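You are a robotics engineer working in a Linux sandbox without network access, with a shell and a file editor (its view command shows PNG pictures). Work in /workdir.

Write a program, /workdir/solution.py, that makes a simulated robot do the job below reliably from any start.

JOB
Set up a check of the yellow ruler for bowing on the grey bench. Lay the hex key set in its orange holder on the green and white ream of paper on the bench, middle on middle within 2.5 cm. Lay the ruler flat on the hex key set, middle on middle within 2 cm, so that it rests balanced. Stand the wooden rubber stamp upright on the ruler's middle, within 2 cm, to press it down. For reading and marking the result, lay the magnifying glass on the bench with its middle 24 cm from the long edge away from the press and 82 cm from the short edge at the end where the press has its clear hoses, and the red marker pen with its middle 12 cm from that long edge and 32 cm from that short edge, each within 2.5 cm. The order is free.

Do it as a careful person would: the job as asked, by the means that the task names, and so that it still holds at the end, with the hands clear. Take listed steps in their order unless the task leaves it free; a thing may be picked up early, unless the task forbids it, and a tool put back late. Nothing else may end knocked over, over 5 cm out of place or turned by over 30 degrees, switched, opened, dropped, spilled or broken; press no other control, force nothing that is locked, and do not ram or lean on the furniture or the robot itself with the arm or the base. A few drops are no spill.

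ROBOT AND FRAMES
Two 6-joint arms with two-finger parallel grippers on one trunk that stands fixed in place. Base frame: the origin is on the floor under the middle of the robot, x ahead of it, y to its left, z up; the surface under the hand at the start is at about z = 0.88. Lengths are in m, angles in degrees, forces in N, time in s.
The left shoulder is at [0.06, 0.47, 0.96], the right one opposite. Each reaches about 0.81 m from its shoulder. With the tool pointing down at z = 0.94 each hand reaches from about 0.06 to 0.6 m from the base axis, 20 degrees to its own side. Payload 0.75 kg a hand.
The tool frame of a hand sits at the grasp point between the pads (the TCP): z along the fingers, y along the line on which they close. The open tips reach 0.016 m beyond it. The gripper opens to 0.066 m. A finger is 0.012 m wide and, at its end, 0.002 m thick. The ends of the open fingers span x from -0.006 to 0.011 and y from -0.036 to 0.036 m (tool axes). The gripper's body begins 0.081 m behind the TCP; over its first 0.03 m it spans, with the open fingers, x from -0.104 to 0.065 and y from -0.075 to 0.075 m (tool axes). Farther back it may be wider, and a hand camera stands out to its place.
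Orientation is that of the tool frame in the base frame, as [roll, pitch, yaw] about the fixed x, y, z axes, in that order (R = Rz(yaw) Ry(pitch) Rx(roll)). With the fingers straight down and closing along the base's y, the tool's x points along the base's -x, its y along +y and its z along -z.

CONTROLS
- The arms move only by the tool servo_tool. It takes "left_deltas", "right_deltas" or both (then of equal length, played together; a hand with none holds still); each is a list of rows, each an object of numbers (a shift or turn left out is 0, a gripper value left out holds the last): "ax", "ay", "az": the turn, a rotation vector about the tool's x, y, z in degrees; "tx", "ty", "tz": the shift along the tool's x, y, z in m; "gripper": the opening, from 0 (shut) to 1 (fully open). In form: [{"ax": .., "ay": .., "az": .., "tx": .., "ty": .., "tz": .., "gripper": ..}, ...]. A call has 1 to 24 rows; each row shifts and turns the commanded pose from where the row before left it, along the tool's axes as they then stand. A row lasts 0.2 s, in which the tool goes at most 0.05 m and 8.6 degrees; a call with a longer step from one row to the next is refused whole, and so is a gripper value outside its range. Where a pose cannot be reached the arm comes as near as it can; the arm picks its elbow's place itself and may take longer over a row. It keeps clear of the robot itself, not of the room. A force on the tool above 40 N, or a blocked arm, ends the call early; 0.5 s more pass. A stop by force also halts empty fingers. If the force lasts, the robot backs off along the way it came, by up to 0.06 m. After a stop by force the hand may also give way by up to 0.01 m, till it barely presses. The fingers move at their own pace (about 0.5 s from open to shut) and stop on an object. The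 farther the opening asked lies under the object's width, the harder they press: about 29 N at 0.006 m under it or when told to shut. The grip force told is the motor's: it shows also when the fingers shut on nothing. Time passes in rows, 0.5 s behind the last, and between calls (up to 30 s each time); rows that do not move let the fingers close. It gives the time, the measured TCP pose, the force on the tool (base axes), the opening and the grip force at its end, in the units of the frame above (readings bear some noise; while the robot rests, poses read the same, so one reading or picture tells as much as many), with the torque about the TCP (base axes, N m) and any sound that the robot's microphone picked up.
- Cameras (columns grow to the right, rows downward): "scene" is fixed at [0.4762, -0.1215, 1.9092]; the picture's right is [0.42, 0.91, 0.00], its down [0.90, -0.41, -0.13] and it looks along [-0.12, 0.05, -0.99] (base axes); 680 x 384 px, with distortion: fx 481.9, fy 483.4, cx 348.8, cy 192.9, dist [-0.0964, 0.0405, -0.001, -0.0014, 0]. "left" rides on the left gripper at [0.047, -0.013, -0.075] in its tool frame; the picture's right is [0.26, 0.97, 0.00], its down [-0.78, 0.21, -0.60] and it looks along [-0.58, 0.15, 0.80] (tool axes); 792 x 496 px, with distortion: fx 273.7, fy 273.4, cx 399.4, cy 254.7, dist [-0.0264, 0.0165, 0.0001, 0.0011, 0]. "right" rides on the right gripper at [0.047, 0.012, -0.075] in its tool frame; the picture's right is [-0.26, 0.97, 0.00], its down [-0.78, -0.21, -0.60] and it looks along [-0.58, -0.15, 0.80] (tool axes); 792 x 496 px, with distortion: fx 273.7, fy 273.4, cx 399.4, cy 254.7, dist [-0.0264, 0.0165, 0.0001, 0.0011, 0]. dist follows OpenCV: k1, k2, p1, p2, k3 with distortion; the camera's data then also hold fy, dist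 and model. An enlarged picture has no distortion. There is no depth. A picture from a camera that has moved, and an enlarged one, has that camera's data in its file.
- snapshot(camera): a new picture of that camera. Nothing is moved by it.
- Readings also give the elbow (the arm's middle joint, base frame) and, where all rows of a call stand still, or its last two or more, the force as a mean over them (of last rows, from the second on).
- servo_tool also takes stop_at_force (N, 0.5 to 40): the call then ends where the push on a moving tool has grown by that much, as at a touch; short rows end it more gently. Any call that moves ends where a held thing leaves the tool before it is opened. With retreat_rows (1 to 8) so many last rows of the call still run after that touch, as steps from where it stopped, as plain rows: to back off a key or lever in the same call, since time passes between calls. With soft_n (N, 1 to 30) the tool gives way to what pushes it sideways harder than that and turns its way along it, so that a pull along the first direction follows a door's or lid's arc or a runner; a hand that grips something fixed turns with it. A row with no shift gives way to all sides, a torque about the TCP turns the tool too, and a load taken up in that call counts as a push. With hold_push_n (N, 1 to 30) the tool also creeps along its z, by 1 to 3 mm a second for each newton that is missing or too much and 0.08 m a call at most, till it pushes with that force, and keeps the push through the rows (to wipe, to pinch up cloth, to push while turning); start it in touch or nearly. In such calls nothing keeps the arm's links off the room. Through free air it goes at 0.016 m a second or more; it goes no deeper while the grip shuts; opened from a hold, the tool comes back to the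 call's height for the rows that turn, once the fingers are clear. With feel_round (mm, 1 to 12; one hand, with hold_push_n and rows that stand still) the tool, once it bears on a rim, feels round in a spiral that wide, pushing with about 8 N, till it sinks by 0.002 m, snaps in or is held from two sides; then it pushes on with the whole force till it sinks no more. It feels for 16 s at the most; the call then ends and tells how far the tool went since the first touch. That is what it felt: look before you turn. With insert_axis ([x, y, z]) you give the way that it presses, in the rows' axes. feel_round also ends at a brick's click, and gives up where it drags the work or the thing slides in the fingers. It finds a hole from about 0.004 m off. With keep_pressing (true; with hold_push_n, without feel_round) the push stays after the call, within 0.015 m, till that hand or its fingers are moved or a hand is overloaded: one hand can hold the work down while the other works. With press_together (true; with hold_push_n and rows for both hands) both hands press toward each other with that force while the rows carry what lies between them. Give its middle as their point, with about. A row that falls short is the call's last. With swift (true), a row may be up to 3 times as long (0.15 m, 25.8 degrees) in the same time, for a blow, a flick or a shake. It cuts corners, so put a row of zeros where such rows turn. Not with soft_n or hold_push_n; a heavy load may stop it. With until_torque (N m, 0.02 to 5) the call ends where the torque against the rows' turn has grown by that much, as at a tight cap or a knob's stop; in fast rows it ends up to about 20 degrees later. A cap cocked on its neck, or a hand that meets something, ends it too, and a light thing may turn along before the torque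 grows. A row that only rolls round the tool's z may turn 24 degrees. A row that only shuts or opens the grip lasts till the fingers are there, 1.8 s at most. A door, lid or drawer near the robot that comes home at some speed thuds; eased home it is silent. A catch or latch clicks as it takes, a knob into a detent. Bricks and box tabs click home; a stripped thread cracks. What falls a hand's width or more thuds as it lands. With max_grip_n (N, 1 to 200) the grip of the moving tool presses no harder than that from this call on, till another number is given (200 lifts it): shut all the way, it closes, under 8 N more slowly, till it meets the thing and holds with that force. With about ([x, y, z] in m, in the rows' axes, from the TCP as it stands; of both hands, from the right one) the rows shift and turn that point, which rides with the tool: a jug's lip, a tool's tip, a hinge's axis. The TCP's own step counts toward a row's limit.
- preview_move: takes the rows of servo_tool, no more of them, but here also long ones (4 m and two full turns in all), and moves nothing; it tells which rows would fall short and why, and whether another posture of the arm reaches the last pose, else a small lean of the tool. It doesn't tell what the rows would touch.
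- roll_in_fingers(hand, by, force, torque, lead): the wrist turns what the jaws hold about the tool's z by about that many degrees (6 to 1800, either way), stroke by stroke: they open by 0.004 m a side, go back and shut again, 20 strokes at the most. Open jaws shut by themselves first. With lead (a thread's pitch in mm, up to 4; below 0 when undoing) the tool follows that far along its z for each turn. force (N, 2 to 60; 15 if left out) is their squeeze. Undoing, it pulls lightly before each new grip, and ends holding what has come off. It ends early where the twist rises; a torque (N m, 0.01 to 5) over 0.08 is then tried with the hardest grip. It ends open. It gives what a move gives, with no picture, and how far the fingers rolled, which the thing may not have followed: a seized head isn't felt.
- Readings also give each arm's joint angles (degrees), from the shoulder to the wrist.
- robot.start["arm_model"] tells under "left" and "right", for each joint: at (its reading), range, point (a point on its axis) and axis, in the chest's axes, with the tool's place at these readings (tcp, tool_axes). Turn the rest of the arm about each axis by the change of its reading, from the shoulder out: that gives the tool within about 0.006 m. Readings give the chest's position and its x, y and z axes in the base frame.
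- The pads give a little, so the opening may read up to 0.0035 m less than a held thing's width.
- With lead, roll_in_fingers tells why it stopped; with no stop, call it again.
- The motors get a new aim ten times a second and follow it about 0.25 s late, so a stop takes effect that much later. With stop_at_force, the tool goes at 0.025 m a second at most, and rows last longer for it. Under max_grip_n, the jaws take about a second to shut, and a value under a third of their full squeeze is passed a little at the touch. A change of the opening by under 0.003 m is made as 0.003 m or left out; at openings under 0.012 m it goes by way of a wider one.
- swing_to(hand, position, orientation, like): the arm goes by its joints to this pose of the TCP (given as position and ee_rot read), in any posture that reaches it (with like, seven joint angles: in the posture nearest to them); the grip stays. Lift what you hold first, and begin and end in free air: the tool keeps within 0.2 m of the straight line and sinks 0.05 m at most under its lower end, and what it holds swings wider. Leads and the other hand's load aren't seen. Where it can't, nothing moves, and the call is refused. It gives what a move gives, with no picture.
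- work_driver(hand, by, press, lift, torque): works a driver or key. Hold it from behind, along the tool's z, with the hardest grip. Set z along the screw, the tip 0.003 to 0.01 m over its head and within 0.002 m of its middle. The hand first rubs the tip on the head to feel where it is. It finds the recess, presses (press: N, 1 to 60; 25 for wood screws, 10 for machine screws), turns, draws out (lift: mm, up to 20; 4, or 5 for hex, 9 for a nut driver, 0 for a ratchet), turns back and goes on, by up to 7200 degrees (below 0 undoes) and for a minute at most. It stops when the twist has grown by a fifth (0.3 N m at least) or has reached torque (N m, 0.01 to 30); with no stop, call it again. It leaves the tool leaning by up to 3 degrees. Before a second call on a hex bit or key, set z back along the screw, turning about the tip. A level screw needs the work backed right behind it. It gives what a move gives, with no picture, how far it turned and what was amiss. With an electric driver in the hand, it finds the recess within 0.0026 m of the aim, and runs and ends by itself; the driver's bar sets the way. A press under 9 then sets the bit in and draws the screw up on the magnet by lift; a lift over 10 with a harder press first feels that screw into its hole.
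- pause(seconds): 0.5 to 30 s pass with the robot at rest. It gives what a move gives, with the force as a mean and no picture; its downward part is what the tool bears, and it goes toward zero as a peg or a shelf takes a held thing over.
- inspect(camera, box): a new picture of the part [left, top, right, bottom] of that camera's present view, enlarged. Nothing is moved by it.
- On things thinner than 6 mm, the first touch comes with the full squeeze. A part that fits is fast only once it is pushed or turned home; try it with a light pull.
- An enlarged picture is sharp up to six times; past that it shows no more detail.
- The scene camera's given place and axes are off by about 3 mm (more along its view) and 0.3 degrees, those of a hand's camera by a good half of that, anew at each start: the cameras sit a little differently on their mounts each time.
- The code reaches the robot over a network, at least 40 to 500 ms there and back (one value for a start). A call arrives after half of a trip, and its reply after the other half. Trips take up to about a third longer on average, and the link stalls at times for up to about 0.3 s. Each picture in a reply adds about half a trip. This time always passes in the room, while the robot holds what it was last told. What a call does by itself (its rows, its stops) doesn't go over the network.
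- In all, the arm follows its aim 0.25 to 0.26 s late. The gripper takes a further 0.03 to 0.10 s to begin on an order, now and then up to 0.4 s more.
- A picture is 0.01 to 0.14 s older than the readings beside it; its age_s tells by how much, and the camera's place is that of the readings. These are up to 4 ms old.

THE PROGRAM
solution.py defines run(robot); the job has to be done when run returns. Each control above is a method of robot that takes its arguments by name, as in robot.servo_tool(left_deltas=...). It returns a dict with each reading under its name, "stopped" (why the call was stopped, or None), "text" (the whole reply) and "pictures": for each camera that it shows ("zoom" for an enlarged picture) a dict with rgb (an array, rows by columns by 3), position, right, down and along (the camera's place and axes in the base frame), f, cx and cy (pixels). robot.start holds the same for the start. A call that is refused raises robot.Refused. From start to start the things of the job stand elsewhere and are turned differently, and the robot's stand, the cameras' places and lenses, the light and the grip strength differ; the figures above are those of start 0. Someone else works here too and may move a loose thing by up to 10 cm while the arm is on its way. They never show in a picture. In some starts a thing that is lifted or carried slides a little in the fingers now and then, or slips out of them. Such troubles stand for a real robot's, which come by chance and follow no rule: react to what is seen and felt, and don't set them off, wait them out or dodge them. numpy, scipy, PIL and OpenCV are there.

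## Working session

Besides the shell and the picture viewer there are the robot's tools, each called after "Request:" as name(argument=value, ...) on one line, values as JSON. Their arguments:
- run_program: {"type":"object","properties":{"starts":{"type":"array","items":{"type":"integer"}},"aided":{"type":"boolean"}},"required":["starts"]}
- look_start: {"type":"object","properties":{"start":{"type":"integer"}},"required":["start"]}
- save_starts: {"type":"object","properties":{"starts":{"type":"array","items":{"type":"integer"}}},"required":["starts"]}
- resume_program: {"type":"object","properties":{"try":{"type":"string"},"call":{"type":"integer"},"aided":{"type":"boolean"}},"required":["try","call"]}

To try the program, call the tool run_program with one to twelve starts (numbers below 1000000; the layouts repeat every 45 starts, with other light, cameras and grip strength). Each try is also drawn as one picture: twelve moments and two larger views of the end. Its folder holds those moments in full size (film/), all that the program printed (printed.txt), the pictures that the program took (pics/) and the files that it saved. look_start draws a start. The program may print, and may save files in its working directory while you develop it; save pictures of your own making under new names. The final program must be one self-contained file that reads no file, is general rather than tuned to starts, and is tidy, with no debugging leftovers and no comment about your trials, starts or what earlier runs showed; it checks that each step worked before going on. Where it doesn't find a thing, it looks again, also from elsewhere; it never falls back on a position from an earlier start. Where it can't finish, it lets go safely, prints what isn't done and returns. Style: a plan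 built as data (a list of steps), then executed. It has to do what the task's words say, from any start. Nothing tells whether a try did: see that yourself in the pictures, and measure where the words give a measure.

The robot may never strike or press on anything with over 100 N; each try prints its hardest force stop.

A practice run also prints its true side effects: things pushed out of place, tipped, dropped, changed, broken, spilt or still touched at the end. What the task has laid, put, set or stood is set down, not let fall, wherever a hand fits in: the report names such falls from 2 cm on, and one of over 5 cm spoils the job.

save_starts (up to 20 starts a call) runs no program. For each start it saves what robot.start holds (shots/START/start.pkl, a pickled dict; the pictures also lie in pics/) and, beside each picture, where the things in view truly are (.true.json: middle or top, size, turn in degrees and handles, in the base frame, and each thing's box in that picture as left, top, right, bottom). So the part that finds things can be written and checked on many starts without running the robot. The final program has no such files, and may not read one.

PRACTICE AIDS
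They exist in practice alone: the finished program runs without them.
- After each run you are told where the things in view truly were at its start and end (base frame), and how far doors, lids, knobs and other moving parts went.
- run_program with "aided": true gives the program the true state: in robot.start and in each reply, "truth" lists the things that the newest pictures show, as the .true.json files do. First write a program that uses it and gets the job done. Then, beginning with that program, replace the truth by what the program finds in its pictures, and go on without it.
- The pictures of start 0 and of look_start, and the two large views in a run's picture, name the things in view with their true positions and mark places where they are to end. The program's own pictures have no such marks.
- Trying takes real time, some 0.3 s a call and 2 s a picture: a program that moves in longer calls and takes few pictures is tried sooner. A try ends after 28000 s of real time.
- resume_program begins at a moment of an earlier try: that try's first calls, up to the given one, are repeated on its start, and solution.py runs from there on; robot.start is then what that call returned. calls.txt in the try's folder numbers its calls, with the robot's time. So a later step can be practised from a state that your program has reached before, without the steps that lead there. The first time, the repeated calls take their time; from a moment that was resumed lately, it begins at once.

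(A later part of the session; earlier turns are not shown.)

```bash
cd /workdir; cat src/g_job.py
```

```text
# ------------------------------------------------------------------------------------- the job

# A step lays a thing on another thing, or at distances from the bench's long and short edge.  It counts as
# done within the first distance (a good part of what is allowed), and may aim off by the second for room or reach.
Step = namedtuple("Step", "name onto within leeway")
PLAN = [
    Step(HEX, REAM, 0.019, 0.012),
    Step(MARKER, (0.12, 0.32), 0.021, 0.018),
    Step(RULER, HEX, 0.011, 0.0),
    Step(STAMP, RULER, 0.011, 0.0),
    Step(GLASS, (0.24, 0.82), 0.021, 0.018),
]
EASY, HARD, DETOUR = 5.0, 12.0, 4.0
MOST_TRIES, MOST_DEAD_ENDS, MOST_REAM_SHIFT = 32, 3, 0.03
OVER_LOOSE_THINGS = BENCH_Z + SHAPES[STAMP].size[2] - 0.005
YAWS = DEG * np.arange(0, 360, 10)
Load = namedtuple("Load", "arm name grasp")


def crossing_costs(ruler_yaws, hex_yaws):
    """The ruler lies safest across both rails of the key holder."""
    angle = np.abs(wrapped(ruler_yaws - hex_yaws, np.pi))
    return np.where(angle > 28 * DEG, excess(65 * DEG - angle, 22 * DEG), np.inf)


class Job:
    def __init__(self, robot):
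        self.scene = Scene(robot)
        self.arms = [Arm(robot, "left"), Arm(robot, "right")]
        self.load, self.alarms, self.failures, self.fallen = None, [], [], set()
        self.ream_shift, self.dead_ends = 0.0, 0

    # ---- seeing

    def missing(self):
        return [name for name in SHAPES if name not in self.scene.things and not (self.load and name == self.load.name)]

    def survey(self):
        """Brings the scene up to date, with the hand cameras too where the scene camera doesn't suffice."""
        scene = self.scene
        scene.look(self.blockers(self.load.arm) if self.load else [])
        overview = scene.view
        if scene.edges is None:
            scene.measure_bench()
        for name in [name for name in SHAPES if name in scene.things]:
            scene.confirm(name)
        for name in self.missing():
            scene.search(name)
        if not scene.cards:
            scene.find_cards()
        for arm in self.arms if not self.load else ():
            for lookout in arm.lookouts:
                if not self.missing():
                    break
                self.travel(arm, lookout)
                scene.take_view(self.look(arm), arm.hand)
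                for name in self.missing():
                    scene.search(name)
            self.park(arm)
        if self.missing():
            print("Not to be seen: " + ", ".join(self.missing()) + ".")
        elif not scene.clutter and not self.load:
            scene.find_clutter(overview)

    def look(self, arm):
        """Matches the hand camera to the scene, where it shows enough of it, and learns the arm's errors
        from that.  Returns the view."""
        scene, view = self.scene, arm.picture()
        if self.load:
            view.blockers.append(self.held())
        view.balance(scene.on_bench, scene.others())
        effects = arm.expect(arm.joints, view.eye)
        spread, start, blockers = effects @ arm.spread @ effects.T, view.pose, view.blockers
        doubt = np.sqrt(np.trace(spread[:3, :3])) / (view.eye[2] - BENCH_Z) + np.sqrt(np.trace(spread[3:, 3:]))
        information, share = fit_camera(view, [*scene.things.values(), *scene.cards], spread,
                                        int(np.clip(2 * doubt * view.focal[0], 20, 60)))
        if share > (0.4 if arm.calibrated else 0.65):
            arm.learn(effects, twist_between(start, view.pose), information)
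        else:
            view.pose, view.blockers = start, blockers
        return view

    def calibrate(self, arm):
        for lookout in arm.lookouts:
            if not arm.calibrated:
                self.travel(arm, lookout)
                self.look(arm)
        if not arm.calibrated:
            raise Trouble(f"the {arm.hand} camera doesn't show the things where they were")

    def look_at(self, arm, name):
        """Looks from the hand, and brings that thing's pose up to date.  Returns the view."""
        view, scene = self.look(arm), self.scene
        if name and agreement(view, scene.things[name], scene.others(name)) is not None:
            thing = Thing(SHAPES[name], scene.things[name].pose)
            spread = resting_spread(0.004, 0.05) if thing.is_level() else LOOSE_SPREAD
            if fit_thing(view, thing, scene.others(name), spread, 14) > 0.4:
                scene.things[name] = thing
            else:
                self.raise_alarm(name)
        return view

    def check_scene(self, arm):
        self.scene.look(self.blockers(arm))
        for name in self.scene.things:
            if self.scene.has_moved(name):
                self.raise_alarm(name)

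    def raise_alarm(self, name):
        """The thing seems to have moved.  That is let pass only if it was found at this very place again."""
        pose = self.scene.things[name].pose
        if not any(key == name and apart(pose, earlier) < 0.006 for key, earlier in self.alarms):
            self.alarms.append((name, pose))
            self.scene.unsure.add(name)
            raise Trouble(f"the {name} is not where it was")

    def blockers(self, arm):
        return [arm.bulk(), self.held()] if self.load else [arm.bulk()]

    def held(self):
        return Thing(SHAPES[self.load.name], self.load.arm.pose @ inverse(self.load.grasp))

    def look_at_load(self, view):
        """Finds how the thing sits in the fingers now."""
        arm, name, grasp = self.load
        thing = view.blockers.pop()
        axes = np.kron(np.eye(2), arm.pose[:3, :3])
        spread = axes @ np.diag([0.008, 0.002, 0.006, 0.01, 0.08, 0.02]) ** 2 @ axes.T
        best = 0.5
        for slide, swing in ((0, 0), (0.006, 0), (0.012, 0), (0, 15), (0, -15), (0, 30), (0, -30)):
            hand = shifted(arm.pose @ pose_of(0 * UP, turn_about(1, swing * DEG)), -slide * UP)
            slid = Thing(thing.shape, hand @ inverse(grasp))
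            share = fit_thing(view, slid, [], spread, 30) if best < 0.9 else 0
            if share > best:
                best, self.load = share + 0.1, Load(arm, name, inverse(slid.pose) @ arm.pose)

    # ---- choosing

    def goal(self, step):
        """The place for the thing's middle, and the level of what it rests on there."""
        if step.onto in SHAPES:
            base = self.scene.things[step.onto]
            return base.pose[:2, 3], base.top()
        return self.scene.bench_place(*step.onto), BENCH_Z

    def is_done(self, step):
        things = self.scene.things
        if step.name not in things or step.name in self.fallen or not self.is_ready(step):
            return False
        (place, level), thing = self.goal(step), things[step.name]
        return (np.linalg.norm(thing.pose[:2, 3] - place) < step.within and abs(thing.bottom() - level) < 0.0025
                and thing.pose[2, 2] > 0.99)

    def is_ready(self, step):
        if step.onto in SHAPES and step.onto not in self.scene.things:
            return False
        return all(self.is_done(earlier) for earlier in PLAN if earlier.name == step.onto)

    def penalties(self, arm, name, grasps):
        """Grasps like one that has failed cost more."""
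        return sum(2 * np.exp(-(((grasps - failed.grasp) * (2, 2, 2, 30)) ** 2).sum((1, 2)))
                   for failed in self.failures if failed.arm is arm and failed.name == name)

    def takings(self, name, obstacles):
        """Each arm with its grasps and what they cost.  Closing fingertips should not scrape over a light thing."""
        if self.load and self.load.name == name:
            return [(self.load.arm, self.load.grasp[None], np.zeros(1))]
        start = self.scene.things[name].pose
        grasps, costs = grasps_of(name, start)
        tips = apply(shifted(start @ grasps, -0.007 * UP), finger_points(GRIPS[name].width + 0.01))
        costs += HARD * (room(tips, [thing for thing in obstacles if thing.shape is not SHAPES[REAM]]) < 0.002)
        return [(arm, grasps, costs + hold_costs(arm, name, grasps, start[None], obstacles)[:, 0]
                 + self.penalties(arm, name, grasps)) for arm in self.arms]

    def ends(self, step, obstacles):
        """Poses that would fulfil the step, with their costs."""
        (x, y), level = self.goal(step)
        square = heading(self.scene.things[REAM].pose)
        rings = [(0, 0)] + [(radius, square + angle) for radius in np.arange(0.006, step.leeway + 1e-6, 0.006)
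                            for angle in np.arange(0, 2 * np.pi - 1e-6, np.pi / (4 if radius < 0.01 else 6))]
        ring, yaw = grid(np.arange(len(rings)), square + YAWS).T
        radius, angle = np.array(rings)[ring.astype(int)].T
        poses = SHAPES[step.name].lying_at(x + radius * np.cos(angle), y + radius * np.sin(angle), yaw, level)
        costs = (radius / 0.008) ** 2 + lying_costs(step.name, poses, obstacles)
        if step.name == HEX:
            costs += (crossing_costs(YAWS, yaw[:, None]) + self.ruler_costs(x, y, level)).min(1)
        elif step.name == RULER:
            costs += crossing_costs(yaw, heading(self.scene.things[HEX].pose))
        elif step.name == STAMP:
            costs += 0.6 * np.sin(yaw - heading(self.scene.things[RULER].pose)) ** 2
        return poses, costs

    def ruler_costs(self, x, y, level):
        """How much harder than at the best it will be to lay the ruler on the hex key set there, for each yaw."""
        if RULER not in self.scene.things:
            return 0 * YAWS
        _, width, height = SHAPES[HEX].size
        stand = Thing(Shape((0, 0, 0), [turned(2, [(0, width / 2), (height, width / 2)], None)]), pose_of((x, y, level)))
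        poses, obstacles = SHAPES[RULER].lying_at(x + 0 * YAWS, y, YAWS, level + height), [self.scene.things[REAM], stand]
        grasps, costs = grasps_of(RULER)
        direct, relayed = (best_move(RULER, takings, poses, 0 * YAWS, obstacles)[1] for takings in (
            self.takings(RULER, obstacles), [(arm, grasps, costs + DETOUR) for arm in self.arms]))
        costs = np.minimum(np.minimum(direct, relayed), 50)
        return costs - costs.min()

    def spare_places(self, name, rest, obstacles):
        """Free poses in that rest on the bench and on the ream, with their costs."""
        x, y, yaw = grid(np.arange(0.28, 0.62, 0.04), np.arange(-0.5, 0.51, 0.05), YAWS[::2]).T
        ream, places = self.scene.things[REAM], np.c_[x, y, 0 * x]
        on_ream = (np.abs(apply(inverse(ream.pose), places)[:, :2]) < ream.shape.size[:2] / 2 - 0.045).all(1)
        on_ream &= name not in (MARKER, GLASS)
        poses = SHAPES[name].lying_at(x, y, yaw, np.where(on_ream, ream.top(), BENCH_Z), rest)
        poses = poses[self.scene.from_edges(apply(poses, SHAPES[name].corners)).min((1, 2)) > 0.01]
        costs = lying_costs(name, poses, obstacles)
        return poses[np.isfinite(costs)], costs[np.isfinite(costs)]

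    def direct_move(self, step, obstacles):
        return best_move(step.name, self.takings(step.name, obstacles), *self.ends(step, obstacles), obstacles)[0]

    def move_aside(self, name, obstacles, onward):
        """The best move to a spare place; onward gives the later cost of each.  A toppled thing may stay so."""
        shape, moves = SHAPES[name], []
        rest = shape.rest_near(self.held().pose if self.load else self.scene.things[name].pose)
        for rest in [rest] if rest is shape.rests[0] else [shape.rests[0], rest]:
            places, costs = self.spare_places(name, rest, obstacles)
            costs += DETOUR + onward(places)
            for arm, grasps, taking in self.takings(name, obstacles):
                stretch = excess(np.linalg.norm(places[:, :3, 3] - arm.shoulder, axis=1) - 0.52, 0.07)
                likely = np.argsort(costs + stretch)[:400]
                moves.append(best_move(name, [(arm, grasps, taking)], places[likely], costs[likely], obstacles)[0])
        return cheapest(moves)

    def relay_move(self, step, obstacles):
        """A move to where the other hand, or another grasp, can take the thing on."""
        ends = self.ends(step, obstacles)
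        return self.move_aside(step.name, obstacles,
                               lambda places: onward_costs(self.arms, step.name, places, obstacles, *ends))

    def clearing_move(self, name):
        """A move that only takes the thing, or the topmost one on it, away from the others."""
        scene = self.scene
        if name in scene.things:
            name = max([name, *scene.lying_on(name)], key=lambda key: scene.things[key].pose[2, 3])
        things = [thing for key, thing in scene.things.items() if key != REAM]
        goals = np.array([self.goal(step)[0] for step in PLAN if self.is_ready(step)])

        def crowding(places):
            gaps = np.linalg.norm(places[:, None, :2, 3] - goals, axis=-1).min(1)
            return excess(0.2 - gaps, 0.04) + sum(excess(0.15 - apart(places, thing.pose), 0.04) for thing in things)

        return self.move_aside(name, scene.others(name), crowding)

    def best_slide(self, name, presses, ends, end_costs):
        obstacles, moves = self.scene.others(name), []
        poses = np.array([self.scene.things[name].pose, *ends])
        for arm in self.arms:
            costs = hold_costs(arm, name, presses, poses, obstacles, shut=True)
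            costs = (costs[:, :1] + costs[:, 1:]) / 2 + end_costs + np.reshape(self.penalties(arm, name, presses), (-1, 1))
            row, column = np.unravel_index(costs.argmin(), costs.shape)
            moves.append(Move(costs.min(), arm, name, presses[row], ends[column], slides=True))
        return cheapest(moves)

    def dragging_move(self, name):
        """A drag by the thing's top to where the fingers fit round it.  The key holder tips off its side by that."""
        scene, thing, obstacles = self.scene, self.scene.things[name], self.scene.others(name)
        on_side = name == HEX and abs(thing.pose[2, 1]) > 0.7
        turn, length = grid(DEG * np.arange(90, 450, 180 if on_side else 45), (0.03, 0.055)).T
        shifts = turn_about(2, heading(thing.pose) + turn)[..., 0] * length[:, None]
        ends = shifted(thing.pose, shifts)
        x, y = ends[:, :2, 3].T
        level = scene.support_under(name, thing.pose[:3, 3])[0]
        after = thing.shape.lying_at(x, y, heading(thing.pose), level) if on_side else np.array(
            [thing.shape.levelled(end, level) for end in ends])
        gaps = np.array([room_beside(apply(shifted(thing.pose, share * shifts), thing.shape.skin), level + 0 * x, obstacles)
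                         for share in (0, 0.3, 0.6, 1)])
        free = ((gaps.min(0) > np.minimum(gaps[0], 0.004) - 0.002) & (scene.from_edges(ends[:, :3, 3]).min(1) > 0.04)
                & [scene.support_under(name, place)[0] == level for place in ends[:, :3, 3]])
        costs = 2 * DETOUR + length / 0.03 + onward_costs(self.arms, name, after, obstacles)
        return self.best_slide(name, presses_on(thing, name), ends, np.where(free, costs, np.inf))

    def room_making_move(self, step):
        """A short push on the ream, if it leaves no room at the step's place on the bench."""
        ream = self.scene.things[REAM]
        place = apply(inverse(ream.pose), np.array([(*self.goal(step)[0], BENCH_Z)]))[0, :2]
        gaps = np.abs(place) - ream.shape.size[:2] / 2
        side = gaps.argmax()
        length = min(0.02 - gaps[side], MOST_REAM_SHIFT - self.ream_shift)
        if step.onto in SHAPES or gaps[side] > 0.01 or length < 0.008:
            return NO_MOVE
        inward = turn_about(2, side * np.pi / 2 + (place[side] > 0) * np.pi)
        along, turn, lean = grid((0, -0.03, 0.03), DEG * np.arange(-30, 31, 15), DEG * np.array([30, 40])).T
        spots = np.c_[0 * along - ream.shape.size[side] / 2 - 0.012, along, 0 * along + 0.008]
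        presses = pose_of(0 * UP, inward) @ tips_at(spots, tool_turn(turn, lean))
        return self.best_slide(REAM, presses, [ream.pose @ pose_of(length * inward[:, 0])], 0)

    def next_move(self):
        """The first open step that is easy, else the least hard way on."""
        scene = self.scene
        if REAM not in scene.things:
            raise Trouble(f"nothing can be done without the {REAM}")
        steps = [step for step in PLAN if self.is_ready(step) and not self.is_done(step)
                 and (step.name == self.load.name if self.load else step.name in scene.things)]
        free = [step for step in steps if self.load or not scene.lying_on(step.name)]
        best = cheapest([self.room_making_move(step) for step in steps if not self.load])
        if best.cost < HARD:
            return best
        for step in free:
            best = cheapest([best, self.direct_move(step, scene.others(step.name))])
            if best.cost < EASY:
                return best
        best = cheapest([best] + [self.relay_move(step, scene.others(step.name)) for step in free])
        if best.cost > HARD and not self.load:
            best = cheapest([best] + [self.dragging_move(step.name) for step in free])
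        if best is NO_MOVE:
            best = cheapest([self.clearing_move(name) for name in self.in_the_way(steps)])
        if best is NO_MOVE:
            self.fallen.clear()
            raise Trouble("no way was found to go on")
        return best

    def in_the_way(self, steps):
        """Things without which one of the steps could be done, or a thing could at least be taken."""
        scene = self.scene
        if self.load:
            return [self.load.name]

        def helps(name, step):
            obstacles = [thing for thing in scene.others(step.name) if thing is not scene.things[name]]
            return self.direct_move(step, obstacles) is not NO_MOVE or self.relay_move(step, obstacles) is not NO_MOVE

        return [name for step in steps for name in scene.lying_on(step.name)] or [
            name for name in scene.things if name != REAM and any(name != step.name and helps(name, step) for step in steps)]

    # ---- moving

    def travel(self, arm, goal, floor=OVER_LOOSE_THINGS):
        points = finger_points(arm.width)
        if self.load:
            points = np.vstack([points, apply(inverse(self.load.grasp), SHAPES[self.load.name].skin)])
        arm.trim = np.zeros(6)
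        arm.follow(route(arm, goal, points, self.scene.others(), floor), 0.02 if self.load else 0.035)

    def park(self, arm):
        if apart(arm.chain(arm.joints)[0], arm.rest_pose) > 0.05:
            try:
                self.travel(arm, arm.rest_pose)
            except Trouble:
                arm.line_to(arm.pose @ pose_of(-0.1 * UP))
            arm.swing_to(arm.rest_pose)

    def hover(self, arm, tool):
        """Lines the hand up over that pose, at its present height if the arm reaches so far."""
        rises = np.linspace(arm.pose[2, 3] - tool[2, 3], 0, 20)
        reached = in_range(arm.joints_for(shifted(tool, rises[:, None] * UP)))
        arm.settle_at(shifted(tool, rises[reached.argmax()] * UP))

    def opening(self, name, tool):
        """Wide enough to be safe, with as much room outside the fingers as between them and the thing."""
        level = self.scene.things[name].bottom()
        gap = finger_room(tool[None], GRIPS[name].width, level, self.scene.others(name))[0] / 2
        return GRIPS[name].width + 2 * np.clip(gap, 0.0035, 0.011 if abs(tool[2, 1]) < 0.1 else 0.006)

    def is_holding(self, within=0.007):
        return abs(self.load.arm.width - GRIPS[self.load.name].width + 0.001) < within

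    def check_load(self, within=0.007):
        if not self.is_holding(within):
            raise Trouble(f"the {self.load.name} is not in the {self.load.arm.hand} hand as it should be")

    def tool_for(self, move, rise=0.0):
        return shifted(self.scene.things[move.name].pose @ move.grasp, rise * UP)

    def approach(self, move, opening, rise):
        """Brings the hand to that height over its grasp, checking on the way that all is still where it was.
        From here on the move counts as failed till it has worked."""
        arm = move.arm
        self.calibrate(arm)
        arm.grip(opening)
        for floor in (OVER_LOOSE_THINGS, BENCH_Z):
            self.travel(arm, self.tool_for(move, rise + 0.009), floor)
            self.check_scene(arm)
            self.look_at(arm, move.name)
        self.hover(arm, self.tool_for(move))
        self.failures.append(move)
        arm.sink_to(self.tool_for(move, rise))
        self.look_at(arm, move.name)
        self.hover(arm, self.tool_for(move))

    def feel_down(self, arm, tool, beyond):
        arm.sink_to(shifted(tool, 0.008 * UP))
        self.hover(arm, tool)
        return arm.lower_till_touch(tool, beyond)

    def take(self, move):
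        """The fingertips go down till they touch if they are meant to come close to the support, or if the thing
        is thin; where nothing is under a thin thing, that takes them a little past it."""
        arm, name, grasp = move.arm, move.name, move.grasp
        self.approach(move, self.opening(name, self.tool_for(move)), overlap(name) + 0.006)
        tool, thing = self.tool_for(move), self.scene.things[name]
        tips = apply(tool, finger_points(arm.width))
        gap = (tips[:, 2] - ground(tips, self.scene.others(name))).min()
        if gap > 0.003 and overlap(name) > 0.005:
            arm.sink_to(shifted(tool, 0.001 * UP))
            arm.settle_at(tool, 0.002)
        else:
            self.feel_down(arm, tool, 0.009 if gap < 0.003 else 0.006)
            arm.ease_off()
            if gap > 0.003:
                grasp = inverse(thing.pose) @ arm.pose
        arm.grip(0)
        self.load = Load(arm, name, grasp)
        self.check_load(0.0035)
        self.failures.pop()
        del self.scene.things[name]

    def slide(self, move):
        """Drags a light thing by its top, or pushes the ream by its side."""
        arm, name, scene = move.arm, move.name, self.scene
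        shift = (move.end - scene.things[name].pose)[:3, 3]
        self.approach(move, 0, 0.025 if name == REAM else 0.012)
        start, lead = self.tool_for(move), (name == REAM) * 0.008 * shift / np.linalg.norm(shift)
        if name == REAM:
            arm.sink_to(start)
            self.ream_shift, scene.cards = self.ream_shift + np.linalg.norm(shift), []
        elif self.feel_down(arm, start, 0.012):
            start = shifted(arm.pose, -0.004 * UP)
        else:
            raise Trouble(f"the {name} is not under the fingertips")
        scene.things[name] = Thing(SHAPES[name], move.end)
        scene.unsure.add(name)
        arm.push(start, shift + lead)
        arm.ease_off()
        arm.line_to(shifted(arm.pose, 0.02 * UP - lead))

    def lay(self, move):
        arm, name, things = move.arm, move.name, self.scene.things
        level = Thing(SHAPES[name], move.end).bottom()
        base = next((key for key, thing in things.items() if abs(thing.top() - level) < 0.001), None)
        relative = inverse(things[base].pose) @ move.end if base else None

        def tool(rise=0.0):
            """Where the hand is to be when the thing or the fingertips touch down, or so far above that."""
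            pose = (things[base].pose @ relative if base else move.end) @ self.load.grasp
            return shifted(pose, (rise + max(0, level - apply(pose, finger_points(arm.width))[:, 2].min())) * UP)

        self.travel(arm, tool(0.02), BENCH_Z)
        self.check_scene(arm)
        for rise in (0.014, 0.008):
            self.check_load()
            self.look_at_load(self.look_at(arm, base))
            self.hover(arm, tool())
            arm.sink_to(tool(rise))
        self.hover(arm, tool())
        if not arm.lower_till_touch(tool(), 0.014):
            raise Trouble(f"the {name} doesn't touch down")
        arm.ease_off()
        self.check_load()
        self.fallen.discard(name)
        self.let_go(level)

    def let_go(self, level=None):
        """Opens the hand, notes the thing as lying below it (on that level, if known), and draws the fingers out."""
        (arm, name, _), held = self.load, self.held()
        level = level or self.scene.support_under(name, held.pose[:3, 3])[0]
        self.scene.things[name] = Thing(held.shape, held.shape.levelled(held.pose, level))
        self.scene.unsure.add(name)
        self.load, arm.trim = None, np.zeros(6)
        arm.grip(self.opening(name, arm.pose))
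        arm.line_to(shifted(arm.pose, (overlap(name) + 0.01) * UP), 0.008)

    def recover(self):
        """After trouble, a hand that has lost its load opens, and one that has it leaves the scene camera's way.
        What has fallen has to be set down anew, wherever it has landed."""
        if not self.load:
            return
        arm, name, _ = self.load
        if name in self.scene.things:
            self.let_go()
        elif not self.is_holding():
            self.fallen.add(name)
            self.let_go()
        else:
            aside = (arm.pose[:3, 3] + (0.4, arm.shoulder[1], arm.pose[2, 3])) / 2
            self.travel(arm, pose_of(aside, arm.pose[:3, :3]), BENCH_Z)

    def make_move(self):
        """Looks at the bench and makes the next move.  Returns whether all was found done instead."""
        self.recover()
        for arm in self.arms:
            if not (self.load and self.load.arm is arm):
                self.park(arm)
        self.dead_ends += 1
        self.survey()
        if all(self.is_done(step) for step in PLAN):
            return True
        move, self.dead_ends = self.next_move(), 0
        print(f"The {move.arm.hand} hand {'slides' if move.slides else 'carries'} the {move.name}.")
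        if move.slides:
            self.slide(move)
        else:
            if not self.load:
                self.take(move)
            self.lay(move)
        return False

    def put_away(self):
        move = self.clearing_move(self.load.name)
        if move is not NO_MOVE:
            self.lay(move)

    def put_down_here(self):
        arm = self.load.arm
        arm.lower_till_touch(shifted(arm.pose, (BENCH_Z - self.held().bottom()) * UP), 0.01)
        self.let_go()

    def attempt(self, action, *arguments):
        try:
            return action(*arguments)
        except (Trouble, self.scene.robot.Refused) as trouble:
            print(f"Trouble: {trouble}.")

    def run(self):
        for arm in self.arms:
            self.attempt(arm.swing_to, arm.rest_pose)
        if any(self.attempt(self.make_move) for _ in range(MOST_TRIES) if self.dead_ends < MOST_DEAD_ENDS):
            print("All is done.")
            return
        for action in (self.recover, self.put_away, self.put_down_here):
            if self.load:
                self.attempt(action)
        for arm in self.arms:
            self.attempt(self.park, arm)
        self.attempt(self.survey)
        print("Not done: " + (", ".join(step.name for step in PLAN if not self.is_done(step)) or "nothing") + ".")


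def run(robot):
    Job(robot).run()
```

```bash
cd /workdir; cat src/c_vision.py src/d_scene.py
```

```text
# -------------------------------------------------------------------------------------- vision

def ramp(value, low, high):
    return np.clip((value - low) / (high - low), 0, 1)


# How well a colour fits a tint, from log(red / green), log(green / blue) and log(brightness),
# all taken against the bench's grey.
TINTS = {
    "yellow": lambda a, b, l: ramp(b, 0.2, 0.5) * ramp(a, -0.2, -0.08) * ramp(a / np.maximum(b, 0.1), 0.55, 0.35),
    "orange": lambda a, b, l: ramp(a, 0.12, 0.36) * ramp(b, 0.05, 0.2) * ramp(a / np.maximum(b, 0.1), 0.45, 0.7),
    "wood": lambda a, b, l: (ramp(a + b, 0.18, 0.48) * ramp(b, 0.06, 0.16) * ramp(a / np.maximum(b, 0.1), 0.25, 0.45)
                             * ramp(a / np.maximum(b, 0.1), 1.5, 1.05)),
    "red": lambda a, b, l: ramp(a, 0.2, 0.6) * ramp(b / np.maximum(a, 0.1), 0.55, 0.3),
    "green": lambda a, b, l: ramp(b - a, 0.14, 0.34) * ramp(a, -0.02, -0.1),
    "blue": lambda a, b, l: ramp(-a - b, 0.1, 0.24) * ramp(l, -0.3, -0.1),
    "white": lambda a, b, l: ramp(l, 0.1, 0.3) * ramp(np.abs(a) + np.abs(b), 0.28, 0.16),
    "dark": lambda a, b, l: ramp(l, -0.45, -0.85) * ramp(np.abs(a) + np.abs(b), 0.45, 0.25),
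}
# Mixes of red, green and blue, one of which falls sharply at a tint's border.
CONTRASTS = {"yellow": [(0.5, 0.5, -1)], "orange": [(1, -0.4, -0.6)], "wood": [(1, 0, -1), (0, -0.5, 0)],
             "red": [(1, -0.5, -0.5)], "green": [(-0.7, 0.6, -0.5)], "blue": [(-0.6, 0.1, 1)],
             "white": [(0.3, 0.4, 0.3)], "dark": [(-0.3, -0.4, -0.3)]}
# The colourless tints are also known by a step in log(brightness) against what lies just outside.
LIGHT_STEPS = {"white": 0.08, "dark": -0.22}


class View:
    """A picture with its camera.  blockers are things that may hide others in it."""

    def __init__(self, picture, blockers=()):
        self.image = picture["rgb"].astype(np.float32)
        self.focal = np.array([picture["f"], picture.get("fy", picture["f"])])
        self.centre = np.array([picture["cx"], picture["cy"]])
        self.lens = np.asarray(picture.get("dist", np.zeros(5)), float)
        axes = np.c_[picture["right"], picture["down"], picture["along"]]
        self.pose = pose_of(picture["position"], Rotation.from_matrix(axes).as_matrix())
        self.size = np.array(self.image.shape[1::-1])
        self.blockers, self.grey = list(blockers), np.full(3, 160.0)

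    @property
    def eye(self):
        return self.pose[:3, 3]

    def project(self, points):
        """Pixels of the points, and whether they lie in the picture."""
        local = (points - self.eye) @ self.pose[:3, :3]
        x, y = (local[..., k] / np.maximum(local[..., 2], 1e-4) for k in (0, 1))
        k1, k2, p1, p2 = self.lens[:4]
        r2 = x * x + y * y
        gain = 1 + k1 * r2 + k2 * r2 * r2
        pixels = self.centre + self.focal * np.stack([x * gain + 2 * p1 * x * y + p2 * (r2 + 2 * x * x),
                                                      y * gain + 2 * p2 * x * y + p1 * (r2 + 2 * y * y)], -1)
        inside = (local[..., 2] > 0.01) & (r2 < 3) & ((pixels > 1) & (pixels < self.size - 2)).all(-1)
        return pixels, inside

    def at_height(self, pose, height):
        """The pose moved along its line of sight to that height."""
        ray = pose[:3, 3] - self.eye
        return shifted(pose, ray * (height - pose[2, 3]) / ray[2])

    def colours(self, pixels):
        """Colours at a 2-d array of pixels."""
        pixels = np.clip(pixels, -9, 9999).astype(np.float32)
        return cv2.remap(self.image, pixels[..., 0], pixels[..., 1], cv2.INTER_LINEAR, borderMode=cv2.BORDER_REPLICATE)

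    def shows(self, points, things=()):
        """Pixels of the points, and whether nothing known keeps them from being seen."""
        pixels, seen = self.project(points)
        for thing in (*self.blockers, *things):
            seen[seen] = thing.entry(self.eye, points[seen]) > 0.999
        return pixels, seen

    def balance(self, on_bench, things):
        """Takes the bench's grey from the colourless pixels that should show the bare bench."""
        pixels = grid(np.linspace(0.02, 0.98, 56), np.linspace(0.02, 0.98, 36)) * self.size
        rays = np.c_[(pixels - self.centre) / self.focal, np.ones(len(pixels))] @ self.pose[:3, :3].T
        points = self.eye + rays * (BENCH_Z - self.eye[2]) / np.minimum(rays[:, 2:], -0.01)
        pixels, seen = self.shows(points[on_bench(points) & (rays[:, 2] < -0.2)], things)
        if seen.sum() >= 20:
            colours = self.colours(pixels[seen][None])[0]
            colours = colours[(np.ptp(np.log(colours + 6), axis=1) < 0.25) & (colours.mean(1) > 60)]
            if len(colours) >= 10:
                level = np.log(colours.mean(1))
                self.grey = np.median(colours[np.abs(level - np.sort(level)[int(0.4 * len(level))]) < 0.12], 0)

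    def tones(self, colours):
        logs = np.log((colours + 6) / (self.grey + 6))
        return logs[..., 0] - logs[..., 1], logs[..., 1] - logs[..., 2], logs.mean(-1)

    def tones_at(self, points):
        """Tones at a 2-d array of points, and whether those lie in the picture."""
        pixels, inside = self.project(points)
        return np.array(self.tones(self.colours(pixels))), inside


def outline_points(view, thing, part, others, spacing):
    """Visible points on the part's outline, their pixels, and the outward direction in the picture."""
    rotation = thing.pose[:3, :3]
    start, end, outward = part.outline((view.eye - thing.pose[:3, 3]) @ rotation)
    counts = np.maximum(1, np.linalg.norm(end - start, axis=1) // spacing).astype(int)
    edge = np.repeat(np.arange(len(counts)), counts)
    share = (np.arange(len(edge)) - (np.cumsum(counts) - counts)[edge] + 0.5) / counts[edge]
    points = apply(thing.pose, start[edge] + share[:, None] * (end - start)[edge])
    along, outward = (end - start)[edge] @ rotation.T, outward[edge] @ rotation.T
    normal = np.cross(along, points - view.eye)
    normal *= (np.sign((normal * outward).sum(1)) / np.linalg.norm(normal, axis=1))[:, None]
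    pixels, seen = view.shows(points + 0.0008 * normal, others)
    if isinstance(part, Solid):
        seen[seen] = np.isinf(thing.entry(view.eye, (points + 0.0008 * normal)[seen], but=part))
    points, along = points[seen], along[seen] / np.linalg.norm(along[seen], axis=1)[:, None]
    pixels = view.project(points)[0]
    tangent = view.project(points + 1e-4 * along)[0] - pixels
    across = tangent[:, ::-1] * (1, -1) / np.maximum(np.linalg.norm(tangent, axis=1), 1e-9)[:, None]
    across *= np.sign(((view.project(points + 1e-4 * normal[seen])[0] - pixels) * across).sum(1))[:, None]
    return points, pixels, across


def border_offsets(view, tint, pixels, across, reach):
    """How many pixels farther out the tint's border truly lies (nan where there is none)."""
    steps = np.arange(-reach - 4, reach + 5)
    colours = view.colours(pixels[:, None] + steps[:, None] * across[:, None])
    redness, yellowness, light = view.tones(colours)
    fit = TINTS[tint](redness, yellowness, light)
    inner = np.maximum(fit[:, 1:-7], np.maximum(fit[:, 2:-6], fit[:, 3:-5]))
    outer = np.minimum(fit[:, 5:-3], np.minimum(fit[:, 6:-2], fit[:, 7:-1]))
    border = (inner > 0.5) & (inner - outer > 0.45)
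    if tint in LIGHT_STEPS:
        step = light[:, 2:-6] - light[:, 6:-2]
        border |= ((step / LIGHT_STEPS[tint] > 1)
                   & (TINTS[tint](redness[:, 2:-6], yellowness[:, 2:-6], light[:, 2:-6] + step) > 0.5))
    value = colours / view.grey @ np.array(CONTRASTS[tint], np.float32).T
    fall = (value[:, :-2] - value[:, 2:]).max(-1)
    before, slope, after = fall[:, 2:-4], fall[:, 3:-3], fall[:, 4:-2]
    border &= (slope >= before) & (slope >= after) & (slope > 0.02)
    score = border * np.sqrt(np.abs(slope)) / (1 + (1.5 * steps[4:-4] / reach) ** 2)
    rows, best = np.arange(len(pixels)), score.argmax(1)
    before, slope, after = before[rows, best], slope[rows, best], after[rows, best]
    offsets = best - reach + 0.5 * (after - before) / np.maximum(2 * slope - before - after, 1e-6)
    found = pixels + offsets[:, None] * across
    return np.where(border[rows, best] & ((found > 2) & (found < view.size - 3)).all(1), offsets, np.nan)


def match_outline(view, thing, others, reach):
    """Points on the thing's outline, their offsets in pixels, and the offsets' gradients in space."""
    spacing = np.clip(np.linalg.norm(thing.shape.size) / 60, 0.002, 0.005)
    found = [(np.zeros((0, 3)), np.zeros(0), np.zeros((0, 3)))]
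    for part in thing.shape.seen:
        points, pixels, across = outline_points(view, thing, part, others, spacing)
        if len(points):
            gradient = np.stack([((view.project(points + 1e-4 * axis)[0] - pixels) * across).sum(1) / 1e-4
                                 for axis in np.eye(3)], 1)
            found.append((points, border_offsets(view, part.tint, pixels, across, reach), gradient))
    return [np.concatenate(column) for column in zip(*found)]


def fit_twist(matches, pivot, spread, moved, reach):
    """The twist about the pivot that best explains the matches, given its prior covariance (spread)
    and the twist already made.  Returns it with its information matrix."""
    points, offsets, gradient = (column[np.isfinite(matches[1])] for column in matches)
    rows = np.c_[gradient, np.cross(points - pivot, gradient)]
    noise = np.hypot(0.7, 0.0005 * np.linalg.norm(gradient, axis=1))
    twist = np.zeros(6)
    for width in np.geomspace(max(reach / 2, 1.5), max(reach / 8, 1.0), 5):
        weight = 0.1 / noise ** 2 / (1 + ((offsets - rows @ twist) / np.maximum(width, 1.5 * noise)) ** 2) ** 2
        information = rows.T @ (weight[:, None] * rows)
        pull = rows.T @ (weight * (offsets + rows @ moved))
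        twist = spread @ np.linalg.solve(np.eye(6) + information @ spread, pull) - moved
    return twist, information


def agreement(view, thing, others):
    """The share of the thing's outline that shows where it should, with extra weight on its ends or sides,
    whichever are worse.  None if too little of it is in view."""
    points, offsets, gradient = match_outline(view, thing, others, 8)
    if len(points) < 15:
        return None
    scale = np.linalg.norm(gradient, axis=1)
    agree = np.abs(np.nan_to_num(offsets, nan=99)) < 3 * np.hypot(0.7, 0.0005 * scale)
    facing = (gradient @ thing.pose[:3, :2] / scale[:, None]).T ** 2
    return (agree.mean() + min([agree.mean()] + [row @ agree / row.sum() for row in facing if row.sum() > 3])) / 2


def narrowing(reach):
    return [max(4, int(reach * 0.6 ** k)) for k in range(int(np.log(max(reach, 5) / 4) / 0.5) + 3)]


def fit_thing(view, thing, others, spread, reach):
    """Moves the thing onto its outline in the view, searching so many pixels far.  Returns the agreement."""
    moved = np.zeros(6)
    for width in narrowing(reach):
        twist, _ = fit_twist(match_outline(view, thing, others, width), thing.pose[:3, 3], spread, moved, width)
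        thing.pose, moved = twisted(thing.pose, twist), moved + twist
    return agreement(view, thing, others) or 0.0


def fit_camera(view, things, spread, reach):
    """Moves the view's camera, and the blockers that ride with it, till the things lie on their outlines.
    Returns the information matrix of its pose and the share of the outlines that were found."""
    moved = np.zeros(6)
    for width in narrowing(reach):
        found = [match_outline(view, thing, [other for other in things if other is not thing], width)
                 for thing in things]
        points, offsets, gradient = [np.concatenate(column) for column in zip(*found)]
        twist, information = fit_twist((points, offsets, -gradient), view.eye, spread, moved, width)
        change = twisted(view.pose, twist) @ inverse(view.pose)
        view.pose, moved = change @ view.pose, moved + twist
        view.blockers = [Thing(blocker.shape, change @ blocker.pose) for blocker in view.blockers]
    return information, np.isfinite(offsets).sum() / max(len(offsets), 40)

# --------------------------------------------------------------------------------------- scene

CELL = 0.0025
MAP_X, MAP_Y = np.arange(0.05, 1.0, CELL), np.arange(-0.95, 0.9, CELL)
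MAP = grid(MAP_X, MAP_Y, [BENCH_Z]).reshape(len(MAP_X), len(MAP_Y), 3)
CLUTTER_HEIGHT = 0.032
RESTS_ON = {RULER: (REAM, HEX), STAMP: (REAM, RULER)}
LOOSE_SPREAD = np.diag([0.005, 0.005, 0.008, 0.1, 0.1, 0.05]) ** 2


def resting_spread(shift, turn):
    """Covariance of a thing that may have slid and turned on its support."""
    return np.diag([shift, shift, 0, 0, 0, turn]) ** 2


def find_edge(view, outward, places, span, lighter):
    """The first line, going outward over the places, at which the bench's grey gives way to another grey
    (with lighter: to a lighter one) along most of the span.  Returns its outward normal's angle and its distance."""
    along = np.arange(*span, 0.004)

    def steps(angle, across, half):
        points = grid(across, along, [BENCH_Z]) @ turn_about(2, angle).T
        tones, inside = view.tones_at(points.reshape(len(across), len(along), 3))
        tones = np.array([cv2.blur(tone * gain, (5, 1)) for tone, gain in zip(tones, (2, 2, 1))])
        inner, outer = tones[:, :-2 * half], tones[:, 2 * half:]
        grey = (np.abs(inner[:2]).max(0) < 0.14) & (np.abs(inner[2]) < 0.4) & (np.abs(outer[:2]).max(0) < 0.4)
        if lighter:
            grey &= (outer[2] > inner[2]) & (np.abs(outer[:2]).max(0) < 0.2)
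        return across[half:-half], np.linalg.norm(outer - inner, axis=0) * grey, inside[:-2 * half] & inside[2 * half:]

    lines = []
    for angle in outward + DEG * np.arange(-6, 6.1, 0.5):
        across, change, shown = steps(angle, np.arange(*places, CELL), 2)
        lines += [(np.percentile(row[seen], 40), np.minimum(row[seen], 0.15).sum(), angle, place)
                  for row, seen, place in zip(change, shown, across) if seen.sum() > 25]
    lines = np.array([line[1:] for line in lines if line[0] > 0.045])
    if not len(lines):
        raise Trouble("an edge of the bench is not to be seen")
    halfway = lines[:, 2] + (outward - lines[:, 1]) * np.mean(span)
    lines = lines[halfway < halfway.min() + 0.025]
    _, angle, distance = lines[lines[:, 0].argmax()]
    across, change, shown = steps(angle, distance + np.arange(-0.009, 0.009, 0.0005), 4)
    usable = shown.all(0) & (change.max(0) > 0.03) & (change.max(0) < 0.6)
    found, along = across[change.argmax(0)][usable], along[usable]
    line = np.array([0, distance])
    for width in (0.004, 0.002, 0.001, 0.001) if usable.sum() > 15 else ():
        line = np.polyfit(along, found, 1, w=1 / (1 + ((found - np.polyval(line, along)) / width) ** 2))
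    return angle - np.arctan(line[0]), line[1]


def templates(shape, rest, yaw):
    """Per tint, a map of the thing from above: plus just inside its outline, minus just outside."""
    half = int(np.linalg.norm(shape.size) / 2 / CELL) + 6
    masks = {}
    for part in shape.seen:
        cells = (part.corners @ (turn_about(2, yaw) @ rest).T)[:, 1::-1] / CELL + half
        cells = (cells * 16).round().astype(np.int32)
        mask = masks.setdefault(part.tint, np.zeros((2 * half + 1, 2 * half + 1), np.uint8))
        cv2.fillPoly(mask, [cv2.convexHull(cells)], 1, shift=4)
    maps = {}
    for tint, mask in masks.items():
        inner = mask - cv2.erode(mask, np.ones((5, 5)))
        outer = cv2.dilate(mask, np.ones((9, 9))) - cv2.dilate(mask, np.ones((3, 3)))
        maps[tint] = (inner / inner.sum() - outer / outer.sum()).astype(np.float32) / len(masks)
    return maps


class Scene:
    """What is known of the bench and of what lies on it."""

    def __init__(self, robot):
        self.robot = robot
        self.things, self.cards, self.clutter = {}, [], []
        self.unsure = set()
        self.view = self.edges = self.camera = None

    def look(self, blockers=()):
        self.take_view(View(self.robot.snapshot(camera="scene")["pictures"]["scene"], blockers), "scene")

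    def take_view(self, view, camera):
        view.balance(self.on_bench, self.others())
        self.view, self.camera = view, camera

    def on_bench(self, points):
        """Whether the points are well inside the bench's edges; till those are known, whether they lie ahead."""
        if self.edges is None:
            return (np.abs(points[..., :2] - (0.6, -0.15)) < (0.25, 0.5)).all(-1)
        return ((self.from_edges(points) > 0.01) & (self.from_edges(points) < (0.66, 1.5))).all(-1)

    def zoom(self, points):
        """An enlarged view round those points, with the colours taken over from the whole view."""
        if self.camera != "scene":
            return self.view
        pixels = self.view.project(points)[0]
        margin = 0.05 * self.view.focal[0] / (self.view.eye[2] - BENCH_Z)
        low = np.clip(pixels.min(0) - margin, 0, self.view.size - 40)
        high = np.clip(pixels.max(0) + margin, low + 40, self.view.size)
        reply = self.robot.inspect(camera="scene", box=[int(v) for v in (*low, *high)])
        view = View(reply["pictures"]["zoom"], self.view.blockers)
        (near, shown), (far, also) = view.project(MAP[::2, ::2]), self.view.project(MAP[::2, ::2])
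        ratios = (view.colours(near) + 1)[shown & also] / (self.view.colours(far) + 1)[shown & also]
        view.grey = self.view.grey * (np.median(ratios, 0) if len(ratios) else 1)
        return view

    def measure_bench(self):
        """The robot stands at the long edge away from the press, whose hoses are at the left end."""
        near = find_edge(self.view, np.pi, (-0.45, -0.1), (-0.4, 0.9), False)
        left = find_edge(self.view, near[0] - np.pi / 2, (0.25, 0.9), (near[1] - 0.6, near[1] - 0.02), True)
        if abs(near[0] - left[0] - np.pi / 2) > 2.5 * DEG:
            raise Trouble("the bench's edges as seen are not square")
        self.edges = np.array([(np.cos(angle), np.sin(angle), distance) for angle, distance in (near, left)])
        self.view.balance(self.on_bench, self.others())

    def from_edges(self, points):
        """Distances from the long and from the short edge."""
        return self.edges[:, 2] - points[..., :2] @ self.edges[:, :2].T

    def bench_place(self, from_long, from_short):
        return np.linalg.solve(self.edges[:, :2], self.edges[:, 2] - (from_long, from_short))

    def others(self, name=None):
        return [thing for key, thing in self.things.items() if key != name] + self.clutter

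    def support_under(self, name, place):
        """Heights that the thing could rest at there, the likeliest first."""
        heights = [thing.top() for key, thing in self.things.items() if key in RESTS_ON.get(name, (REAM,))
                   and key != name and thing.distance(np.array([[*place[:2], thing.pose[2, 3]]]))[0] < 0.012]
        return sorted(heights, reverse=True) or [BENCH_Z]

    def guesses(self, name, rest):
        """Rough poses in that rest at which the thing's colours show in the whole view, the best first."""
        shape = SHAPES[name]
        tones, inside = self.view.tones_at(MAP)
        on_bench = inside & (self.from_edges(MAP) > (-0.12 if name == RULER else -0.05, -0.05)).all(-1)
        fits = {part.tint: (TINTS[part.tint](*tones) * on_bench).astype(np.float32) for part in shape.seen}
        best, best_yaw = np.full(MAP.shape[:2], -1.0), np.zeros(MAP.shape[:2])
        for yaw in DEG * np.arange(0, 180 if name in (RULER, HEX) else 360, 4 if name == RULER else 10):
            score = sum(cv2.filter2D(fits[tint], -1, kernel, borderType=cv2.BORDER_CONSTANT)
                        for tint, kernel in templates(shape, rest, yaw).items())
            best_yaw[score > best], best = yaw, np.maximum(best, score)
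        best[(self.from_edges(MAP) < -0.01).any(-1) | (self.from_edges(MAP)[..., 0] > 0.6)] = -1
        for _ in range(3):
            cell = np.unravel_index(best.argmax(), best.shape)
            if best[cell] < 0.12:
                return
            seen = pose_of(MAP[cell])
            supports = {self.support_under(name, self.view.at_height(seen, BENCH_Z + rise)[:3, 3])[0]
                        for rise in (0, 0.06, 0.1)}
            for support in sorted(supports, reverse=True):
                middle = shape.lying_at(0, 0, 0, support, rest)[2, 3]
                x, y = self.view.at_height(seen, middle + (name == REAM) * shape.size[2] / 2)[:2, 3]
                yield shape.lying_at(x, y, best_yaw[cell], support, rest)
            best[np.linalg.norm(MAP - MAP[cell], axis=-1) < 0.05] = -1

    def tipped(self, name, pose):
        """The thing as it would rest on the others, somewhere along the line of sight through that pose.
        None if it would lie level."""
        above = self.lying_on(name) if name in self.things else []
        supports = [thing for key, thing in self.things.items() if key not in (name, *above)] + self.clutter
        for _ in range(3):
            thing = Thing(SHAPES[name], settled(SHAPES[name], pose, supports))
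            if np.ptp(ground(thing.underside(), supports)) < 0.005:
                return None
            pose = self.view.at_height(pose_of(pose[:3, 3], thing.pose[:3, :3]), thing.pose[2, 3])
        return None if thing.is_level() else Thing(SHAPES[name], pose)

    def is_possible(self, name, thing):
        """Whether something bears the thing there, and it doesn't reach into another."""
        borne = np.isclose(self.support_under(name, thing.pose[:3, 3]), thing.bottom(), atol=0.005).any()
        return (borne or not thing.is_level()) and all(
            other.distance(apply(thing.pose, thing.shape.skin)).min() > -0.005
            for key, other in self.things.items() if key != name and key not in self.unsure)

    def refine(self, name, pose):
        """Fits the thing in an enlarged view, lying level or tipped over an edge.  Returns the share of its
        outline that agrees, and the thing."""
        shape, others = SHAPES[name], self.others(name)
        view = self.zoom(apply(pose, shape.corners))
        reach = int((0.025 if name == RULER else 0.012) * view.focal[0] / (view.eye[2] - BENCH_Z))
        if not Thing(shape, pose).is_level():
            pose = shape.levelled(pose, self.support_under(name, pose[:3, 3])[0])
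        fits = []
        for turn in (0, 45, 90, 135) if name == STAMP and pose[2, 2] > 0.9 else (0,):
            thing = Thing(shape, twisted(pose, np.r_[0, 0, 0, 0, 0, turn * DEG]))
            fits.append((fit_thing(view, thing, others, resting_spread(0.02, 0.3), reach), thing))
        level = max(fits, key=lambda pair: pair[0])[1].pose
        thing = name != REAM and self.tipped(name, self.view.at_height(level, max(level[2, 3], BENCH_Z + 0.04)))
        for _ in range(2):
            if thing:
                fit_thing(view, thing, others, resting_spread(0.02, 0.3), reach)
                thing = self.tipped(name, thing.pose)
        if thing:
            fits.append((fit_thing(view, thing, others, LOOSE_SPREAD / 4, reach // 2) - 0.03, thing))
        return max([(0.0, None)] + [(share, thing) for share, thing in fits if self.is_possible(name, thing) and
                                    apart(self.view.at_height(thing.pose, pose[2, 3]), pose) < 0.035],
                   key=lambda pair: pair[0])

    def confirm(self, name):
        """Looks for the thing where it was last, and forgets it if it isn't there."""
        share, thing = agreement(self.view, self.things[name], self.others(name)), self.things[name]
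        if share is not None:
            share, thing = self.refine(name, thing.pose)
        if name in self.unsure if share is None else share < 0.55:
            del self.things[name]
        else:
            self.things[name] = thing
        self.unsure.discard(name)

    def search(self, name):
        """Looks for the thing all over the view."""
        best, found = 0.58, None
        for pose in (pose for rest in SHAPES[name].rests for pose in self.guesses(name, rest)):
            best, found = max((best, found), self.refine(name, pose), key=lambda pair: pair[0])
            if best > 0.85:
                break
        if found:
            self.things[name] = found

    def has_moved(self, name):
        """Whether the view should show the thing where it was, but doesn't, even when enlarged."""
        thing = self.things[name]
        share = agreement(self.view, thing, self.others(name))
        if share is None or share > 0.6:
            return False
        share, found = self.refine(name, thing.pose)
        return share < 0.4 or apart(found.pose, thing.pose) > 0.008

    def lying_on(self, name):
        return [key for key, thing in self.things.items() if key not in (name, REAM) and thing.lies_on(self.things[name])]

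    def patches(self, view, tint, least_area):
        """The corners of the patches of that tint on the bench, apart from the things of the job."""
        tones, inside = view.tones_at(MAP)
        hidden = np.zeros(inside.shape, np.uint8)
        for thing in self.things.values():
            hidden[::2, ::2] |= thing.entry(view.eye, MAP[::2, ::2].reshape(-1, 3)).reshape(hidden[::2, ::2].shape) < 1
        mask = (TINTS[tint](*tones) > 0.5) & inside & self.on_bench(MAP) & (cv2.dilate(hidden, np.ones((7, 7))) == 0)
        for border in cv2.findContours(mask.astype(np.uint8), cv2.RETR_EXTERNAL, cv2.CHAIN_APPROX_SIMPLE)[0]:
            hull = cv2.approxPolyDP(cv2.convexHull(border), 1.5, True)[:, 0]
            if cv2.contourArea(hull) * CELL ** 2 > least_area:
                yield MAP[hull[:, 1], hull[:, 0], :2]

    def find_clutter(self, view):
        """Dark things that aren't of the job, such as the tray, are in the way."""
        for corners in self.patches(view, "dark", 0.002):
            prism = np.vstack([np.c_[corners, np.full(len(corners), z)] for z in (0, CLUTTER_HEIGHT)])
            self.clutter.append(Thing(Shape((0, 0, 0), [Solid(prism)]), pose_of(BENCH_Z * UP)))

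    def find_cards(self):
        """The sides of the cards on the bench serve as landmarks for the hand cameras."""
        for tint in ("blue", "yellow"):
            for corners in self.patches(self.view, tint, 0.005):
                self.add_card(tint, corners)

    def add_card(self, tint, corners):
        (x, y), size, yaw = cv2.minAreaRect(corners.astype(np.float32))
        half, pose = np.array(size) / 2, pose_of((x, y, BENCH_Z), turn_about(2, yaw * DEG))
        signs = np.array([(-1, -1), (1, -1), (1, 1), (-1, 1), (-1, -1)])
        view = self.zoom(apply(pose, np.c_[signs * half, np.zeros(5)]))
        for first, second in zip(signs, signs[1:]):
            side = Thing(Shape((*size, 0), [], [Patch(np.array([first, second]) * half, 0.0005, tint)]), pose)
            if fit_thing(view, side, self.others(), resting_spread(0.005, 0.03), 12) > 0.8:
                self.cards.append(side)
```

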